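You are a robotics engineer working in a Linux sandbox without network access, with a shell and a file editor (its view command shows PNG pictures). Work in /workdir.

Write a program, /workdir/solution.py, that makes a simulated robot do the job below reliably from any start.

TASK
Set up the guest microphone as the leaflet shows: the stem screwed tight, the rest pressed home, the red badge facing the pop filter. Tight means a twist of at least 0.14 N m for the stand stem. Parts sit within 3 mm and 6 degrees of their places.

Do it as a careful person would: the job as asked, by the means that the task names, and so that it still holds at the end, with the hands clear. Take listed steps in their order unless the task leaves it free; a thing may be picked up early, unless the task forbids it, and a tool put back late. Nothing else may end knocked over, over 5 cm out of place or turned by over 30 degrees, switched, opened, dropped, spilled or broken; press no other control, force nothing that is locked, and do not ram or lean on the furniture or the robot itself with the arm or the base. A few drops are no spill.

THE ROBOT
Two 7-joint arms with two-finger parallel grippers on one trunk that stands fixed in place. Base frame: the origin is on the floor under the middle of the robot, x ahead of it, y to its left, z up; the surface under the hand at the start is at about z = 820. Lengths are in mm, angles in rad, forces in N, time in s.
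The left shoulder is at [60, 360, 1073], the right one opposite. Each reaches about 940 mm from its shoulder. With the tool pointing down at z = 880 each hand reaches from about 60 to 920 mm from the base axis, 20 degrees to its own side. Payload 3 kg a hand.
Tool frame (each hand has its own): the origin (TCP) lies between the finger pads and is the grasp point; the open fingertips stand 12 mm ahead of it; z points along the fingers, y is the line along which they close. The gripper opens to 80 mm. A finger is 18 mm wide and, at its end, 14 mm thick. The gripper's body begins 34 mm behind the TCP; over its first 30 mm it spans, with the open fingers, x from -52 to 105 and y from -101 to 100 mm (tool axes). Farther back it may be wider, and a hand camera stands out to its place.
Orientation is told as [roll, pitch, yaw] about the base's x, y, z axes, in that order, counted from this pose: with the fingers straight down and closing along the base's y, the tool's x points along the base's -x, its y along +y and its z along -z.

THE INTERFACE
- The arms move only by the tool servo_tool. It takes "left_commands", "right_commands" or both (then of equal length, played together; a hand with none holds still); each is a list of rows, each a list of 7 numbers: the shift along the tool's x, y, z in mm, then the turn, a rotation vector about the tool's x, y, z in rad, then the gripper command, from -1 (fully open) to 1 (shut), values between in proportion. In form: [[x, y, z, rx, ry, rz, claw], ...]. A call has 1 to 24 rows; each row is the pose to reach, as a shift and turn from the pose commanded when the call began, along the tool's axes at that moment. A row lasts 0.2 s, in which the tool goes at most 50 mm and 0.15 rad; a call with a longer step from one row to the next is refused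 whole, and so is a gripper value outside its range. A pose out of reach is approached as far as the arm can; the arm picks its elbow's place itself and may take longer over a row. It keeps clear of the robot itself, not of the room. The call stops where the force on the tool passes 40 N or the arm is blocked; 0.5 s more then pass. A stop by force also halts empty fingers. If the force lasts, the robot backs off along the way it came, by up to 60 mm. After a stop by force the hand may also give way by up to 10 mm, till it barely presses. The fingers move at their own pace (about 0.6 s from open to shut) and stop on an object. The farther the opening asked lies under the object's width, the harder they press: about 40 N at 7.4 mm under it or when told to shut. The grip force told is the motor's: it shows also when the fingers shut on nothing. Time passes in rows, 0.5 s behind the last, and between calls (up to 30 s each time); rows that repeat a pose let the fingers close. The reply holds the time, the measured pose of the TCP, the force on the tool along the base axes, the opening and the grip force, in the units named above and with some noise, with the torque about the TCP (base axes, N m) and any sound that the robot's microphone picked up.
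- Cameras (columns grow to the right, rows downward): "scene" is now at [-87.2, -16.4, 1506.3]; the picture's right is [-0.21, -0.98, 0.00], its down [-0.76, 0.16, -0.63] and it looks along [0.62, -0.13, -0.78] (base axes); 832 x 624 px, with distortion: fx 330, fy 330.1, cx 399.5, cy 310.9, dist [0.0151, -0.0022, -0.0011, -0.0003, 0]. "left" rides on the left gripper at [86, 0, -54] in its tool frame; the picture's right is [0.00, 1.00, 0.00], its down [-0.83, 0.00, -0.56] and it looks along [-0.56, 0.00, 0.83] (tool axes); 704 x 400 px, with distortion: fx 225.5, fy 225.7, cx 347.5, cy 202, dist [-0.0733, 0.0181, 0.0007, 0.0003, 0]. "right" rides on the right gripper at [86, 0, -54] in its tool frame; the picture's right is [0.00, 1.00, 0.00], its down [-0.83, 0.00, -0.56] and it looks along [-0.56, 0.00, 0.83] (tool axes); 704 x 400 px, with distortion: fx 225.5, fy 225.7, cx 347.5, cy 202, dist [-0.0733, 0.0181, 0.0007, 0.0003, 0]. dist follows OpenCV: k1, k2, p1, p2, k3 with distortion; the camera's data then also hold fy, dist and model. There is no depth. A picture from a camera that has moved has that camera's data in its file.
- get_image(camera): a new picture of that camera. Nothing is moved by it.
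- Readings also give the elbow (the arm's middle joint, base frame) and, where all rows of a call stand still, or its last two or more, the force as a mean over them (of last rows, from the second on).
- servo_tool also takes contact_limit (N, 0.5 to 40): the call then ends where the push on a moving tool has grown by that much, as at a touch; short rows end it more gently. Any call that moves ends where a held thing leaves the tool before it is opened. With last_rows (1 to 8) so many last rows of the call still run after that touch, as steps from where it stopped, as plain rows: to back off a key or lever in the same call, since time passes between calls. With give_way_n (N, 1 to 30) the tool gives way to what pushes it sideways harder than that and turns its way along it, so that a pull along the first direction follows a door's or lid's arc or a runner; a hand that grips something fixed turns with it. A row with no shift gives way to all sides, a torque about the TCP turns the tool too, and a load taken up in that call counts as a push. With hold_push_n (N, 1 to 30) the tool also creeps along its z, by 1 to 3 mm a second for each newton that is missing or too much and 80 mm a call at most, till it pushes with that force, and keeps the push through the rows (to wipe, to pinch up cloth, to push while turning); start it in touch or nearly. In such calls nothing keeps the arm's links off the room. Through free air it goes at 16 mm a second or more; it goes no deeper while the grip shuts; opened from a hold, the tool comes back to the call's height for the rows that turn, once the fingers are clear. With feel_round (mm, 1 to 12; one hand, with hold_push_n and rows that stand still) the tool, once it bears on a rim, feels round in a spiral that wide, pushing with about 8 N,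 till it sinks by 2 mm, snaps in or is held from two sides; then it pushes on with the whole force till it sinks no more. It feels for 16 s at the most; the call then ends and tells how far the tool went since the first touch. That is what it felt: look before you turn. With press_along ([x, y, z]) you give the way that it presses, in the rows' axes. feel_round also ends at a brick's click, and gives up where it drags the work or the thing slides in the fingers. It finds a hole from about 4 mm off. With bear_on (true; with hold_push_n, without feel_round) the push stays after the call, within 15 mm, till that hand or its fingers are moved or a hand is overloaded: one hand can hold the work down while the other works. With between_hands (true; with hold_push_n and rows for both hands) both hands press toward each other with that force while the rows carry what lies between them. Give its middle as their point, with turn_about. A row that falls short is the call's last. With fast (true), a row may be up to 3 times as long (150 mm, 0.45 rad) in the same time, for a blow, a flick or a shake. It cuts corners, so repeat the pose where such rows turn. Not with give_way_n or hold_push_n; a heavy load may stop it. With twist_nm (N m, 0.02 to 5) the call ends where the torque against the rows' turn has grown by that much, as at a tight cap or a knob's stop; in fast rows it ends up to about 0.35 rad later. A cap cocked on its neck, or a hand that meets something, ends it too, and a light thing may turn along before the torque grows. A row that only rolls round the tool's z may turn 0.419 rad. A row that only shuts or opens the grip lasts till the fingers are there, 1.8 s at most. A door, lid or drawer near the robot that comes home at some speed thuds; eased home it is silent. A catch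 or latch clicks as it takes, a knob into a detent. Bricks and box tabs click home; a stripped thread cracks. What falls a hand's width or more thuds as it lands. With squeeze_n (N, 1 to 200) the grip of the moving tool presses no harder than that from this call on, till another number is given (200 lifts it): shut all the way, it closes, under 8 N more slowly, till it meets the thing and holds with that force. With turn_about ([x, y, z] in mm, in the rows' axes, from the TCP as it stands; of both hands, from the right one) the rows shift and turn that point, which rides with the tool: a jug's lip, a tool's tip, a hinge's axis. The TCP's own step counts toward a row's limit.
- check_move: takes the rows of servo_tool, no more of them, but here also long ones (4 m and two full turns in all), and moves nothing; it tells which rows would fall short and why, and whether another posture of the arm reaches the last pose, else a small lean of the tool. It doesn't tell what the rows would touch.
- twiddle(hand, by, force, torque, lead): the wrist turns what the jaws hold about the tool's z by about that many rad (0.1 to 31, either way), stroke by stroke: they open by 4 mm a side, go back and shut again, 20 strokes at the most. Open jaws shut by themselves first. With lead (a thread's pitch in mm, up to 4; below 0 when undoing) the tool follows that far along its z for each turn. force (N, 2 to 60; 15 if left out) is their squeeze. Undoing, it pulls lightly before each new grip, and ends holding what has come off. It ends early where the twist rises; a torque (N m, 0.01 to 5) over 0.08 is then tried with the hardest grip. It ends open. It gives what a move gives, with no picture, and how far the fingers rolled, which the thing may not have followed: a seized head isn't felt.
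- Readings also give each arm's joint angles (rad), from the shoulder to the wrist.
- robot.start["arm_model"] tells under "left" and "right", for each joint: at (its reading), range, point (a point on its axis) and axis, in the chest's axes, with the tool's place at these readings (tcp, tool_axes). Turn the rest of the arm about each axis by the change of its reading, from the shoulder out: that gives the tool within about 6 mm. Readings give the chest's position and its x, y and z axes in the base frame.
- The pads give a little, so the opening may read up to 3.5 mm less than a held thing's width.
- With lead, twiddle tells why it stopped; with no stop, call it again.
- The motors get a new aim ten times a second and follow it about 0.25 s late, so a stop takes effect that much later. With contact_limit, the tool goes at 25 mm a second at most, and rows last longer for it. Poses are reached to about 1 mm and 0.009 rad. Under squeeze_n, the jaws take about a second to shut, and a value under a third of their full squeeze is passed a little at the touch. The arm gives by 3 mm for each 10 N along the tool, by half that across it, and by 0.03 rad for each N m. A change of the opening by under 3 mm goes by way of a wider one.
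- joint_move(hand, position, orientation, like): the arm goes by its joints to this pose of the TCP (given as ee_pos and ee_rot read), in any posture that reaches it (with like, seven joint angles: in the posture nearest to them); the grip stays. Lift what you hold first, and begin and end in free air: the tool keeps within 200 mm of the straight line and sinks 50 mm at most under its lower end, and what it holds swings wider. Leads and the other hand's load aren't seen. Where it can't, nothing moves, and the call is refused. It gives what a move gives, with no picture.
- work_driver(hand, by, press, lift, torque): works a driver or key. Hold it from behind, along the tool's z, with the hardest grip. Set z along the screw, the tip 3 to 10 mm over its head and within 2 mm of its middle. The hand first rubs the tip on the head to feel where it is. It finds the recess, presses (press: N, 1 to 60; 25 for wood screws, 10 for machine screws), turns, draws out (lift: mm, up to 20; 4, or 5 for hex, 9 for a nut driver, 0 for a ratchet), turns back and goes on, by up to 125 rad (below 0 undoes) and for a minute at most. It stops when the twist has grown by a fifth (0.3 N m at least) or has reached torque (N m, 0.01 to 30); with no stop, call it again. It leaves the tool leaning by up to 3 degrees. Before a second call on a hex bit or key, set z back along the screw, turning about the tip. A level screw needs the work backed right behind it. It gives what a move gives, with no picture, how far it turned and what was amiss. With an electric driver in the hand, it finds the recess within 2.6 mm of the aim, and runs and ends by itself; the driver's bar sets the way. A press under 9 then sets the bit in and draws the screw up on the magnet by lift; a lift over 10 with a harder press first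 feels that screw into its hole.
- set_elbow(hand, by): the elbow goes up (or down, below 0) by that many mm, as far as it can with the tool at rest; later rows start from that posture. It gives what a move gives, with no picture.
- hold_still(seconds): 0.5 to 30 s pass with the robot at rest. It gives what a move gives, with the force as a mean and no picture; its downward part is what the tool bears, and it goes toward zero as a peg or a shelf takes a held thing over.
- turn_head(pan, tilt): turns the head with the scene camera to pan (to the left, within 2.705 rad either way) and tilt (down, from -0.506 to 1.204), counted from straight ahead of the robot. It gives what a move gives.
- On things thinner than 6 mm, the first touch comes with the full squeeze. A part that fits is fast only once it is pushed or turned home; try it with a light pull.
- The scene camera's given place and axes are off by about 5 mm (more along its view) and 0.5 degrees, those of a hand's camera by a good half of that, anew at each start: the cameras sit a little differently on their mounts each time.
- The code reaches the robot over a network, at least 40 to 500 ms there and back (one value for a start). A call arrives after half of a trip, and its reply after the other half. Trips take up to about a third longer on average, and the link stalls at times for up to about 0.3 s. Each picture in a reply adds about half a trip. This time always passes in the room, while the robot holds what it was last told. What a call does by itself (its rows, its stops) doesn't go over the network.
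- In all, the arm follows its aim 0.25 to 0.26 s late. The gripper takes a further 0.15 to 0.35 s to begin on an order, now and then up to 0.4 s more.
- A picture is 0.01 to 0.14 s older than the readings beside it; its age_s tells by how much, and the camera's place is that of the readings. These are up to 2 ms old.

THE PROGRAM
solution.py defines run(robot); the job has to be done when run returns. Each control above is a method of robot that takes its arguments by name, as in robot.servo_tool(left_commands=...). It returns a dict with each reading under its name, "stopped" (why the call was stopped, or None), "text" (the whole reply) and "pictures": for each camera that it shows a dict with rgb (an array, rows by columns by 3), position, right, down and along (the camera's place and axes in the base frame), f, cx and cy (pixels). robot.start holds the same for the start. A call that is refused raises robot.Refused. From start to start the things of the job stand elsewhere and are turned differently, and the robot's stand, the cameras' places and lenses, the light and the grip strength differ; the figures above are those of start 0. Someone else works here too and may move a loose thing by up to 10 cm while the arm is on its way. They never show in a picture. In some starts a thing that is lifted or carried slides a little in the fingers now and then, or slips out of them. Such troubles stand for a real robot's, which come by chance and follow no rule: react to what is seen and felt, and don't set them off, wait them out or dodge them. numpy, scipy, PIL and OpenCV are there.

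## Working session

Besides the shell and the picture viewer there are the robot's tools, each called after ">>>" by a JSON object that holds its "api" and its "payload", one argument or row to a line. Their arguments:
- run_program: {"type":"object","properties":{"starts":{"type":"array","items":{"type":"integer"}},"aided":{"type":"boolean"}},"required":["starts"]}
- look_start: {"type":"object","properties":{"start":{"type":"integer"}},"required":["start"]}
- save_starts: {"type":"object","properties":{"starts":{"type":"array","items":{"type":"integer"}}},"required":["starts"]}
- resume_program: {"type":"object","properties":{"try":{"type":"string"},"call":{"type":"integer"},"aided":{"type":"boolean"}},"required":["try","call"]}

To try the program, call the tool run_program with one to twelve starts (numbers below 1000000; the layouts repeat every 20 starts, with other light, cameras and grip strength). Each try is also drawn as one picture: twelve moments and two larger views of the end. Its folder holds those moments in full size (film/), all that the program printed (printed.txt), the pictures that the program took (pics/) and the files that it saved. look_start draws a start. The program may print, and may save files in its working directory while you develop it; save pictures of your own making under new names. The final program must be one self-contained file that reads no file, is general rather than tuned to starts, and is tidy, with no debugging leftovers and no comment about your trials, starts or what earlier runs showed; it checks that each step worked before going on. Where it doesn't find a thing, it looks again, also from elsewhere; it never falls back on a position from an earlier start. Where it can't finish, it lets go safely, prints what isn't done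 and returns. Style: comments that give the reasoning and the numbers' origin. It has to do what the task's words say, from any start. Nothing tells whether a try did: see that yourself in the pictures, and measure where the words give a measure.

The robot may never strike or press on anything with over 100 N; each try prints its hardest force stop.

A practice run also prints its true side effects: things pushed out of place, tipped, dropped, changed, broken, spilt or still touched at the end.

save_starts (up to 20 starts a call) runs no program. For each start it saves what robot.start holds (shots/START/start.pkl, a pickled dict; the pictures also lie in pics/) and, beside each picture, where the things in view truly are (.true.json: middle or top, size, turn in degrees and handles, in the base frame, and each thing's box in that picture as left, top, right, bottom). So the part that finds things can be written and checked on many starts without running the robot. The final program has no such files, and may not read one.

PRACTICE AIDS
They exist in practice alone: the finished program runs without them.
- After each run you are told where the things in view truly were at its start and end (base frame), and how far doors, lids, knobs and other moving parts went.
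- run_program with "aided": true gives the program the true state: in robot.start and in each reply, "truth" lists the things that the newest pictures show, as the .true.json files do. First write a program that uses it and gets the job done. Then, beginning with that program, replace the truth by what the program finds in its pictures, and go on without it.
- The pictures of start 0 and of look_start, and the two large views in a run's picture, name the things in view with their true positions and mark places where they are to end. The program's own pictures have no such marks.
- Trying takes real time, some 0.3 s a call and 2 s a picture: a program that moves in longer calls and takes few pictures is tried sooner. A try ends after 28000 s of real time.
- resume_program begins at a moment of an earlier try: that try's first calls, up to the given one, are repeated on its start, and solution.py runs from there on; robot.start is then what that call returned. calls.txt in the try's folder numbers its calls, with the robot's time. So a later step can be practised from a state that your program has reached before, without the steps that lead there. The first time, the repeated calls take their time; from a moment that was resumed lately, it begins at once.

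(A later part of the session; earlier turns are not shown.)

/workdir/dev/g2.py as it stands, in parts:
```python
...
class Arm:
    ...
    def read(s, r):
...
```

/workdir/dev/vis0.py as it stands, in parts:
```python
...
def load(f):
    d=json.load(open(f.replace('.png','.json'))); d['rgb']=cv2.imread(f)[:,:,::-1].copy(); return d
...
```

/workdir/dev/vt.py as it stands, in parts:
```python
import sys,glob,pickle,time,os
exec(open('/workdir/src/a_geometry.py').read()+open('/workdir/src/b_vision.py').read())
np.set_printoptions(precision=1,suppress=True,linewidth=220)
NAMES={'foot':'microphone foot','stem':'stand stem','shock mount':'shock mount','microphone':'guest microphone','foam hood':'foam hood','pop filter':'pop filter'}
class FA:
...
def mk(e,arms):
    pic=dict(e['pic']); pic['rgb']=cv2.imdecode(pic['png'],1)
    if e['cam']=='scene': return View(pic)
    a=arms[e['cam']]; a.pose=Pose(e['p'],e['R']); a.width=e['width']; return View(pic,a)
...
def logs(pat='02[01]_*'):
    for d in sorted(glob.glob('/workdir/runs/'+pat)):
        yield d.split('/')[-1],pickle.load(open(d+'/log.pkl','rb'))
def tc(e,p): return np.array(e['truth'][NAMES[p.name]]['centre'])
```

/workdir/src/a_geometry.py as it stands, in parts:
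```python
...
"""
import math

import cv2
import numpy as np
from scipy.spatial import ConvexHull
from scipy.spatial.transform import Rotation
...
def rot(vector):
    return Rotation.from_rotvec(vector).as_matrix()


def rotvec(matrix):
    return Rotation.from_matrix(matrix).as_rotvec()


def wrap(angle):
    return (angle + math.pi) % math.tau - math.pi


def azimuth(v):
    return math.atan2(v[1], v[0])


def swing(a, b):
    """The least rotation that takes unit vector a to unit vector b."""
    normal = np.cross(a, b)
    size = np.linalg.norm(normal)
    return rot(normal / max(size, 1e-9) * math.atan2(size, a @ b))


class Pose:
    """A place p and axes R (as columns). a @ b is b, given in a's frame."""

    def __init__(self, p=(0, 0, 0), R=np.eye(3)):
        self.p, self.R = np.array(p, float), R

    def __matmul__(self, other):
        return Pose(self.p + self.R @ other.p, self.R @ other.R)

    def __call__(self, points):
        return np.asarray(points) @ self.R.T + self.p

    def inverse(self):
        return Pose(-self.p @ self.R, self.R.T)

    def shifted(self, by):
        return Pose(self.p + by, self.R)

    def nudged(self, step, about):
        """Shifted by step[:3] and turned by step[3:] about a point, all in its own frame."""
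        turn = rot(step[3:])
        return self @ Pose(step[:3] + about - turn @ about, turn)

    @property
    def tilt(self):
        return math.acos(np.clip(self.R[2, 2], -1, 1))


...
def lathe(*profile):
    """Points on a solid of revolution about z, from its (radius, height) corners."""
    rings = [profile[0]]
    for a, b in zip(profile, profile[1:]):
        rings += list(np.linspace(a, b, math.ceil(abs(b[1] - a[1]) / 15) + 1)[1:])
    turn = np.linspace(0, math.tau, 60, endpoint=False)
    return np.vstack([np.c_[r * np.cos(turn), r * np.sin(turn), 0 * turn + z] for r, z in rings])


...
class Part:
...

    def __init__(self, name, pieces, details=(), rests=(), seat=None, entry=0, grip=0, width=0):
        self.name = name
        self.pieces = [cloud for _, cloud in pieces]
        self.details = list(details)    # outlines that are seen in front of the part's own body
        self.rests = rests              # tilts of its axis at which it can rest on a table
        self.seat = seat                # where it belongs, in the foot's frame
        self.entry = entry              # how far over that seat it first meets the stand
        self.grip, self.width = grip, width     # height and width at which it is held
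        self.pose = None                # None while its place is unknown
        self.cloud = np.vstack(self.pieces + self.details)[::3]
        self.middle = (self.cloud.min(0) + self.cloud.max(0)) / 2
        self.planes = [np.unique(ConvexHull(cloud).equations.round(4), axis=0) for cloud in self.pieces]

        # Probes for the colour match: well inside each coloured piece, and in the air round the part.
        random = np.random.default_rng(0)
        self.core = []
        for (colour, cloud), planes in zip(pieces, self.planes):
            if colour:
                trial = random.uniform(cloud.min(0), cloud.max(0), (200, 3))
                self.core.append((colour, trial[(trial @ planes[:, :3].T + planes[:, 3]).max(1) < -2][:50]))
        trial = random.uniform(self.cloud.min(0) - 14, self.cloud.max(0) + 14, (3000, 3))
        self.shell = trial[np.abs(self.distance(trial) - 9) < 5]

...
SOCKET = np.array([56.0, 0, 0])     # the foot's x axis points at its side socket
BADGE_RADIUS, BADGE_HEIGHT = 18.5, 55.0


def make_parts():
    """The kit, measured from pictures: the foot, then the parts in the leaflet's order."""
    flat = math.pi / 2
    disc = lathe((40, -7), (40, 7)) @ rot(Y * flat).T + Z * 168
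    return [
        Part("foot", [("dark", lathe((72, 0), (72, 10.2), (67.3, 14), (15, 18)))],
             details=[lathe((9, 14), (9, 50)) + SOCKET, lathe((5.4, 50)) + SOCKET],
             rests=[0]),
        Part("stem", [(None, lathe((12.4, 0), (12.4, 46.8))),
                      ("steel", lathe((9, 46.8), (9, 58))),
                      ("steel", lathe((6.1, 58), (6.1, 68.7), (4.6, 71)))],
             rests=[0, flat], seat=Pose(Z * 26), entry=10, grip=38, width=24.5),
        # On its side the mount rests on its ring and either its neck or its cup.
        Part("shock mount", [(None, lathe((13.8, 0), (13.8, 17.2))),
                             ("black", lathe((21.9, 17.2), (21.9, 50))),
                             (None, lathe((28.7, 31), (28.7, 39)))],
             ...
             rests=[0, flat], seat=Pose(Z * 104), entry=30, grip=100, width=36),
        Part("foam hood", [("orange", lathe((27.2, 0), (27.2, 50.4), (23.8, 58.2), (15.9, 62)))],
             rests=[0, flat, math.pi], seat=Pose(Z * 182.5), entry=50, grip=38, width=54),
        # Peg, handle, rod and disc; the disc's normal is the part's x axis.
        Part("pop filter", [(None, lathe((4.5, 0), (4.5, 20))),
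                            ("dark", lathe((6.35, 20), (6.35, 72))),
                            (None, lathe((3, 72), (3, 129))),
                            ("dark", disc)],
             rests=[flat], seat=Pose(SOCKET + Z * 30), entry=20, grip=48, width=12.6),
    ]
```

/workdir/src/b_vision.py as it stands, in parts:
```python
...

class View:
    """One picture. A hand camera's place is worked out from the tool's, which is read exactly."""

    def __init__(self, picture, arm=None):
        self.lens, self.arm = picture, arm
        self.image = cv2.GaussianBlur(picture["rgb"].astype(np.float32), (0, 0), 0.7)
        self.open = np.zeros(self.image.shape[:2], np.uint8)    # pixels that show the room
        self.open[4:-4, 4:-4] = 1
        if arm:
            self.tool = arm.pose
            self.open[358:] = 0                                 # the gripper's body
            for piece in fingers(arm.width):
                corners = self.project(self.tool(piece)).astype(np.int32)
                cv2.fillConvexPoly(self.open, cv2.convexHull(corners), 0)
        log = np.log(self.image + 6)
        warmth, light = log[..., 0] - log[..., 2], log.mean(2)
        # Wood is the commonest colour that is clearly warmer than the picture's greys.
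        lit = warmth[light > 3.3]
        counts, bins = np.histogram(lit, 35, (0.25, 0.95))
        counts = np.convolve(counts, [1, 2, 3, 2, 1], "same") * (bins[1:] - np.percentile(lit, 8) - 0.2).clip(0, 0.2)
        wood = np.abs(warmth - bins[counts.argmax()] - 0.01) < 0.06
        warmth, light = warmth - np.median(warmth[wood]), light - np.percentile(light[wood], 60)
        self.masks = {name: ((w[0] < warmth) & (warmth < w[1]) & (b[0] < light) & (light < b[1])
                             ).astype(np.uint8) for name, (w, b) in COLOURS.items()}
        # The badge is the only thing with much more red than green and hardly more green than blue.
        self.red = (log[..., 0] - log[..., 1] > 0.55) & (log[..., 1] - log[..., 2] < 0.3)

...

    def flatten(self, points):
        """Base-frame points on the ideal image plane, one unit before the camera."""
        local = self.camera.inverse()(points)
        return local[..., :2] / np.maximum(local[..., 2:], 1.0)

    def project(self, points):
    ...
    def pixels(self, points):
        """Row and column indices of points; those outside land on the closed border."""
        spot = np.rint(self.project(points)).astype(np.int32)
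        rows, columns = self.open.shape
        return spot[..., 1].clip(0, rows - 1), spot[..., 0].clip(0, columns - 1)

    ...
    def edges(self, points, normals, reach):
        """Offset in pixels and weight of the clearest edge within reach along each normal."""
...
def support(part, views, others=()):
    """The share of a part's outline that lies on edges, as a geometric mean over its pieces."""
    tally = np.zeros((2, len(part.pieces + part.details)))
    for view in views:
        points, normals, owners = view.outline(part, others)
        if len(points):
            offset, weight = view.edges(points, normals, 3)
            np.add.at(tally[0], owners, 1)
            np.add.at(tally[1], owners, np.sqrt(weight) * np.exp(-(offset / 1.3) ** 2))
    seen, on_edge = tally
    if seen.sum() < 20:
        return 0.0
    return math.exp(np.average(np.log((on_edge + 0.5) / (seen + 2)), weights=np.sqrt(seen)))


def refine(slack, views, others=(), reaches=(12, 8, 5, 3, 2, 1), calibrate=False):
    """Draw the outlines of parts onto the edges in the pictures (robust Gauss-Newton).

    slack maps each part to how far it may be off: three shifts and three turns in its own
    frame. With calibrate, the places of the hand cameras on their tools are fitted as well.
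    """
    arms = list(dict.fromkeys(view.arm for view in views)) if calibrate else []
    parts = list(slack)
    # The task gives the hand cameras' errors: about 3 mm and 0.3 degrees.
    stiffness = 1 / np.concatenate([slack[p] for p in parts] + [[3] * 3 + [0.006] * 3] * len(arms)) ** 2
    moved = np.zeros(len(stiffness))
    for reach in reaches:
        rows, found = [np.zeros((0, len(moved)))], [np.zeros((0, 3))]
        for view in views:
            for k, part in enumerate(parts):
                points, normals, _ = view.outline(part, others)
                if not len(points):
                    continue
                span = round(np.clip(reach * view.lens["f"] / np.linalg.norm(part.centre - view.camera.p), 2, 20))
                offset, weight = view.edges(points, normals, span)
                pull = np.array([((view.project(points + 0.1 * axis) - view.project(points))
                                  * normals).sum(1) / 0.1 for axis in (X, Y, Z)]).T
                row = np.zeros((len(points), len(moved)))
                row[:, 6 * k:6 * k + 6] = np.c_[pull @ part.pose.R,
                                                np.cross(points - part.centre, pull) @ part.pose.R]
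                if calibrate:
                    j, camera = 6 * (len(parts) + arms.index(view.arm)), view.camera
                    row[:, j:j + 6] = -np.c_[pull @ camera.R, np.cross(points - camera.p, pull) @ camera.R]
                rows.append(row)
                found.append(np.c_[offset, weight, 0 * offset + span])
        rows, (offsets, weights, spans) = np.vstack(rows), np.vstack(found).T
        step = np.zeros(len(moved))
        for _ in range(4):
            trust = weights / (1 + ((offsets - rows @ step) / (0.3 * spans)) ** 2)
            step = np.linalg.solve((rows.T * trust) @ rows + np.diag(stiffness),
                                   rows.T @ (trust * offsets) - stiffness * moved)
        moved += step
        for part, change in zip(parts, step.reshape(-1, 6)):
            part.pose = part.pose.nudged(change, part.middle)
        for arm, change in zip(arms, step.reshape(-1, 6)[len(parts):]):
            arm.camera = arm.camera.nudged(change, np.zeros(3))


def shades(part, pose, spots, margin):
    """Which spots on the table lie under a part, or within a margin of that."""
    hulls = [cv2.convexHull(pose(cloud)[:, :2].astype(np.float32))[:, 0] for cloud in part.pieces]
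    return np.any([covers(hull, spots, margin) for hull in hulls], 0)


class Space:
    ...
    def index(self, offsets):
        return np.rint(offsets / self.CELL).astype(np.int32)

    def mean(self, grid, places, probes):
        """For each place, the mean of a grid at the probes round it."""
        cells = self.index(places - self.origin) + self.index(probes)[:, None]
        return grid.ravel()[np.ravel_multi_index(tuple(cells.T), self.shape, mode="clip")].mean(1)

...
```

```bash
cd /workdir; python3 - <<'E'
s=open('src/a_geometry.py').read()
old=s[s.index('    def nudged('):s.index('    @property\n    def tilt')]
s=s.replace(old,'''    def turned(self, by, about):
        """Turned by a rotation vector about a point."""
        return Pose(about, rot(by)) @ self.shifted(-about)

''')
s=s.replace("math.ceil(abs(b[1] - a[1]) / 15) + 1","math.ceil(math.dist(a, b) / 15) + 1")
s=s.replace("import math\n","import itertools\nimport math\n").replace("import ConvexHull","import ConvexHull, cKDTree")
old=s[s.index('def swing('):s.index('class Pose')]
s=s.replace(old,'')
s=s.replace("BADGE_RADIUS, BADGE_HEIGHT = 18.5, 55.0\n","")
s=s.replace("rests=(), seat=None, entry=0, grip=0, width=0):","rests=(), seat=None, entry=0, grip=0, width=0,\n                 lathed=True):")
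s=s.replace("        self.pose = None ","        self.lathed = lathed            # its outline is the same however it is spun\n        self.pose = None ")
s=s.replace("             rests=[0]),","             rests=[0], lathed=False),").replace("grip=48, width=12.6),","grip=48, width=12.6, lathed=False),")
open('src/a_geometry.py','w').write(s)

s=open('src/b_vision.py').read()
old=s[s.index('        # The badge is the only thing'):s.index('    def flatten(')]
s=s.replace(old,'''        # About 0.75 on the badge and 0 on grey, beige, wood and orange.
        self.redness = log[..., 0] - 2 * log[..., 1] + log[..., 2]

    @property
    def camera(self):
        return self.tool @ self.arm.camera if self.arm else camera_pose(self.lens)

    def scale(self, point):
        """Pixels per mm at a point."""
        return self.lens["f"] / np.linalg.norm(point - self.camera.p)

''')
s=s.replace('''class View:''','''def camera_pose(picture):
    axes = np.array([picture[axis] for axis in ("right", "down", "along")], float).T
    return Pose(picture["position"], rot(rotvec(axes)))


class View:''')
s=s.replace('''            offset, weight = view.edges(points, normals, 3)
''','''            allowed = max(1.3, 0.8 * view.scale(part.centre))      # the models are good to 0.8 mm
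            offset, weight = view.edges(points, normals, round(2.3 * allowed))
''').replace("np.exp(-(offset / 1.3) ** 2))","np.exp(-(offset / allowed) ** 2))")
s=s.replace('''reach * view.lens["f"] / np.linalg.norm(part.centre - view.camera.p)''','reach * view.scale(part.centre)')
s=s.replace('''    slack maps each part to how far it may be off: three shifts and three turns in its own
    frame. With calibrate, the places of the hand cameras on their tools are fitted as well.
''','''    slack maps each part to how far it may be off: three shifts and three turns. reaches are the
    distances at which edges are sought, round by round. With calibrate, the places of the hand
    cameras on their tools are fitted as well.
''')
s=s.replace('''                row[:, 6 * k:6 * k + 6] = np.c_[pull @ part.pose.R,
                                                np.cross(points - part.centre, pull) @ part.pose.R]
''','''                lever, axis = np.cross(points - part.centre, pull), part.pose.R[:, 2]
                row[:, 6 * k:6 * k + 6] = np.c_[pull, lever - part.lathed * np.outer(lever @ axis, axis)]
''')
s=s.replace("part.pose.nudged(change, part.middle)","part.pose.turned(change[3:], part.centre).shifted(change[:3])")
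s=s.replace("arm.camera.nudged(change, np.zeros(3))","arm.camera @ Pose(change[:3], rot(change[3:]))")
s=s.replace('''def shades(''','''def presence(part, view):
    """The share of a part's body in a picture that has the part's colours."""
    spots = [(colour, view.pixels(part.pose(probes))) for colour, probes in part.core]
    seen = sum(int(view.open[at].sum()) for _, at in spots)
    return sum(int((view.masks[colour] & view.open)[at].sum()) for colour, at in spots) / max(seen, 10)


def badge_angle(mic, views):
    """The badge's angle about the microphone's own axis, or None if no picture shows it.

    The badge is a dot of 11 mm whose face lies 19.2 mm from the axis and 55 mm over the base.
    """
    angle, height = np.meshgrid(np.radians(np.arange(0, 360, 2)), np.arange(48, 63))
    outward = np.stack([np.cos(angle), np.sin(angle), 0 * angle], -1)
    points, pull = mic.pose(19.2 * outward + height[..., None] * Z), 0
    for view in views:
        facing = np.cos(angle - azimuth(mic.pose.inverse()(view.camera.p)))
        red = cv2.remap(view.redness, view.project(points).astype(np.float32), None, cv2.INTER_LINEAR)
        seen = (facing > 0.35) & (view.open[view.pixels(points)] > 0)
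        if seen.any():
            weight = (red - np.median(red[seen]) - 0.2).clip(0, 0.25) / 0.25 * seen
            if weight.sum() > 25:       # the whole dot covers about 140 of these points
                pull += (weight * np.exp(1j * angle)).sum() * np.average(facing, weights=weight) ** 4
    return np.angle(pull) if pull else None


def shades(''')
open('src/b_vision.py','w').write(s)
E
cat > dev/t8.py <<'E'
exec(open('/workdir/dev/vt.py').read())
from collections import defaultdict
np.set_printoptions(precision=2)
CAL=pickle.load(open('/workdir/dev/cal.pkl','rb'))
ON=np.array([6,6,.3,.005,.005,.15]); HELD=np.array(eval(sys.argv[1]))
SH=dict(stem=1,mount=2,mic=3,hood=4,filter=5); D=defaultdict(list)
for name,LOG in logs():
  if name not in CAL: continue
  for n in SH:
    parts=make_parts(); foot=parts[0]; arms=dict(left=FA(),right=FA())
    for k in arms: arms[k].camera=Pose(*CAL[name][0][k])
    for p,q in zip(parts,CAL[name][1]): p.pose=Pose(*q)
    p=parts[SH[n]]
    if name[-3:]=='117' and n!='stem': continue
    for q in parts[1:SH[n]]: q.pose=foot.pose@q.seat
    if n=='mic':
        V=[mk(e,arms) for e in LOG if e['tag']=='survey']; b=badge_angle(p,V); t=LOG[0]['truth']['guest microphone']['yaw']-90
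        D['badge'].append('%d:%s'%(wrap(math.radians(t))*57.3,b and round(math.degrees(wrap(b+azimuth(p.pose.R[:,0])-math.radians(t))))))
    p0=p.pose
    for e in LOG:
        if e['tag'] in('near '+n,'around '+n):
            p.pose=p0; gone=np.linalg.norm((p.centre-tc(e,p))[:2])>20; v=mk(e,arms); refine({p:ON},[v],parts,(8,5,3,2,1))
            D[n,e['tag'][:4],gone].append((support(p,[v],parts),presence(p,v)))
    ov=[i for i,e in enumerate(LOG) if e['tag']=='over '+n]
    if not ov: continue
    ia=[i for i,e in enumerate(LOG[:ov[0]]) if e['tag']=='around '+n][-1]; e=LOG[ia]; t=e['truth'][NAMES[p.name]]; p.pose=p0
    if np.linalg.norm((p.centre-tc(e,p))[:2])>4:
        R=rot(Z*math.radians(t['yaw']+90))@rot(Y*math.pi/2) if n=='filter' else np.eye(3)
        p.pose=Pose(tc(e,p)-R@p.middle,R)
    V=[mk(LOG[i],arms) for i in (ia-1,ia)]; refine({p:ON},V,parts,(4,2,1))
    g=V[-1].tool.inverse()@p.pose; g.p[1]-=g(Z*p.grip)[1]
    e=LOG[ov[0]]; v=mk(e,arms); C=[]
    refine({foot:ON*[.5,.5,1,1,1,.1]},[v],parts,(4,2,1))
    for dz in(0,4,8,12):
      for dx in((0,4) if n=='filter' else (0,)):
        p.pose=(v.tool@g.shifted(Z*dx)).shifted(-Z*dz); refine({p:HELD},[v],parts,(3,2,1,1)); C.append((support(p,[v],parts)-0.004*(dz+dx),dz,p.pose))
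    su,dz,p.pose=max(C,key=lambda c:c[0]); t=e['truth'][NAMES[p.name]]
    D[n,'err'].append([*(p.centre-foot.pose.p-(tc(e,p)-tc(e,foot)+Z*25)),math.degrees(p.pose.tilt)-t['tilt'],su,math.degrees(wrap(2*azimuth(p.pose.R[:,0]))/2)-t['yaw']-90 if n=='filter' else 0])
print(D.pop('badge'))
for k in sorted(D,key=str):
    a=np.array(D[k]); print(k,len(a),*((a.min(0),np.median(a,0),a.max(0)) if k[1]!='err' else ('mean',a.mean(0),'sd',a.std(0),'max',np.abs(a).max(0)[:4],'minsup %.2f'%a[:,4].min())))
E
python3 dev/t8.py '[1,1,2,.015,.015,.1]'
```

```text
['-117:None', '-68:None', '-166:None', '29:None', '-163:None', '170:-5', '9:None', '98:-1', '-89:None', '1:None', '-137:1', '-156:3', '165:-1', '9:None']
('filter', 'arou', np.False_) 12 [0.47 0.96] [0.73 0.99] [0.83 1.  ]
('filter', 'arou', np.True_) 3 [0.01 0.02] [0.02 0.14] [0.09 0.31]
('filter', 'err') 11 mean [-0.72  0.26  0.24  0.41  0.79 -0.22] sd [0.71 0.49 0.42 0.84 0.02 1.92] max [2.45 1.01 0.85 1.52] minsup 0.76
('filter', 'near', np.False_) 12 [0.44 0.88] [0.64 0.97] [0.7  0.97]
('filter', 'near', np.True_) 4 [0.01 0.1 ] [0.03 0.17] [0.23 0.34]
('hood', 'arou', np.False_) 10 [0.6 1. ] [0.74 1.  ] [0.77 1.  ]
('hood', 'arou', np.True_) 2 [0.05 0.  ] [0.1 0. ] [0.16 0.  ]
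('hood', 'err') 12 mean [0.77 0.13 1.17 0.45 0.79 0.  ] sd [0.56 0.61 1.12 0.42 0.02 0.  ] max [1.53 1.11 4.   1.05] minsup 0.77
('hood', 'near', np.False_) 10 [0.8 1. ] [0.84 1.  ] [0.86 1.  ]
('hood', 'near', np.True_) 4 [0.08 0.  ] [0.13 0.  ] [0.32 0.  ]
('mic', 'arou', np.False_) 13 [0.66 0.58] [0.78 0.82] [0.85 0.93]
('mic', 'err') 12 mean [0.18 0.31 0.95 0.27 0.82 0.  ] sd [0.51 0.56 1.01 0.27 0.04 0.  ] max [1.3  1.69 2.78 0.56] minsup 0.74
('mic', 'near', np.False_) 13 [0.64 0.47] [0.76 0.85] [0.87 1.  ]
('mount', 'arou', np.False_) 12 [0.   0.88] [0.81 0.96] [0.91 1.  ]
('mount', 'arou', np.True_) 1 [0.28 0.  ] [0.28 0.  ] [0.28 0.  ]
('mount', 'err') 13 mean [-0.02  0.3   0.55  0.12  0.86  0.  ] sd [0.4  0.3  0.34 0.39 0.04 0.  ] max [0.83 0.85 1.09 0.74] minsup 0.77
('mount', 'near', np.False_) 12 [0.72 0.9 ] [0.84 0.98] [0.9 1. ]
('mount', 'near', np.True_) 2 [0.15 0.  ] [0.16 0.  ] [0.16 0.  ]
('stem', 'arou', np.False_) 16 [0.55 0.72] [0.69 0.92] [0.77 1.  ]
('stem', 'err') 14 mean [0.56 0.22 0.25 0.35 0.71 0.  ] sd [0.58 0.34 0.34 0.32 0.07 0.  ] max [1.38 0.83 0.91 0.81] minsup 0.59
('stem', 'near', np.False_) 16 [0.53 0.51] [0.68 0.92] [0.79 1.  ]
```

```bash
cd /workdir; cat > dev/t9.py <<'E'
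exec(open('/workdir/dev/vt.py').read())
np.set_printoptions(precision=2)
CAL=pickle.load(open('/workdir/dev/cal.pkl','rb')); ims=[]
for name,LOG in logs():
    if name not in CAL: continue
    parts=make_parts(); foot=parts[0]; arms=dict(left=FA(),right=FA())
    for k in arms: arms[k].camera=Pose(*CAL[name][0][k])
    for p,q in zip(parts,CAL[name][1]): p.pose=Pose(*q)
    mic=parts[3]; yaw=LOG[0]['truth']['guest microphone']['yaw']; b=math.radians(yaw-90)-azimuth(mic.pose.R[:,0]); line='%s %4d'%(name[-3:],wrap(b)*57.3)
    angle, height = np.meshgrid(np.radians(np.arange(0, 360, 2)), np.arange(48, 63))
    outward = np.stack([np.cos(angle), np.sin(angle), 0 * angle], -1); points=mic.pose(19.2 * outward + height[..., None] * Z)
    for e in LOG:
        if e['tag'] not in('survey',): continue
        v=mk(e,arms); eye=mic.pose.inverse()(v.camera.p); facing=np.cos(angle-azimuth(eye)); steep=math.degrees(math.atan2(eye[2]-55,np.hypot(*eye[:2])))
        red = cv2.remap(v.redness, v.project(points).astype(np.float32), None, cv2.INTER_LINEAR); seen=(facing>0.2)&(v.open[v.pixels(points)]>0)
        if not seen.any(): line+=' |      --      '; continue
        red=red-np.median(red[seen]); on=np.abs(wrap(angle-b))<0.35
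        line+=' | %4.1f %2d %s %.2f'%(math.cos(b-azimuth(eye)),steep,'%.2f'%red[seen&on].max() if (seen&on).any() else '  - ',red[seen&(np.abs(wrap(angle-b))>0.6)].max())
    print(line)
E
python3 dev/t9.py
```

```text
102 -117 |      --       | -0.7 55   -  0.03 | -1.0 30   -  0.07 |  1.0 78 0.03 0.01 | -0.7 48   -  0.03 |      --      
107  -68 |      --       | -0.9 60   -  0.02 | -0.9 37   -  0.03 |  0.7 66 0.22 0.02 | -1.0 54   -  0.02 | -0.4 76   -  0.03
114 -166 |      --       |  0.4 59 0.38 0.03 | -0.4 36   -  0.07 |  0.5 68 0.16 0.02 |  0.2 55 0.19 0.02 |      --      
118   29 |  0.2 24 0.18 0.08 | -0.2 40   -  0.08 |  0.3 26 0.30 0.07 | -0.9 60   -  0.02 | -0.1 37   -  0.07 |      --      
100 -163 |      --       |  0.3 63 0.28 0.02 | -0.5 37   -  0.07 |  0.5 66 0.23 0.01 |  0.2 56 0.20 0.04 | -1.0 72   -  0.07
101  170 |      --       |  0.5 53 0.57 0.06 | -0.0 29   -  0.13 |  0.4 81 0.01 0.04 |  0.5 47 0.40 0.06 |      --      
104    9 | -0.1 28   -  0.04 | -0.7 46   -  0.02 | -0.1 32   -  0.04 | -0.9 58   -  0.02 | -0.6 44   -  0.04 | -0.7 63   -  0.04
105   98 |  1.0 55 0.59 0.04 | -0.9 58   -  0.06 | -0.5 66   -  0.09 | -1.0 37   -  0.02 | -0.8 65   -  0.04 | -1.0 36   -  0.04
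108  -89 |      --       | -1.0 52   -  0.04 | -1.0 28   -  0.08 |  1.0 86 0.02 0.04 | -1.0 46   -  0.05 |      --      
110    0 |      --       | -0.4 56   -  0.06 |  0.2 31 0.10 0.02 | -0.3 77   -  0.02 | -0.3 49   -  0.07 |      --      
111 -137 | -0.4 56   -  0.02 |  1.0 50 0.85 0.02 |      --       |  0.8 35 0.52 0.08 |  1.0 56 0.80 0.03 |  0.7 36 0.75 0.05
112 -156 | -0.2 56   -  0.05 |  0.8 56 0.53 0.02 | -0.3 72   -  0.02 |  0.5 35 0.40 0.02 |  0.9 60 0.66 0.02 |  0.3 35 0.39 0.03
113  165 |  0.5 25 0.37 0.03 |  0.9 41 0.76 0.04 |  0.5 26 0.60 0.05 |  1.0 61 0.44 0.03 |  0.8 38 0.52 0.09 |      --      
115    9 |      --       | -0.6 58   -  0.04 |  0.2 37 0.15 0.03 | -0.6 66   -  0.05 | -0.4 53   -  0.03 |  0.6 76   -  0.03
117 -165 |      --       |  0.2 65 0.29 0.05 | -0.5 35   -  0.06 |  0.3 66 0.18 0.06 |  0.1 58 0.11 0.03 | -1.0 66   -  0.05
```

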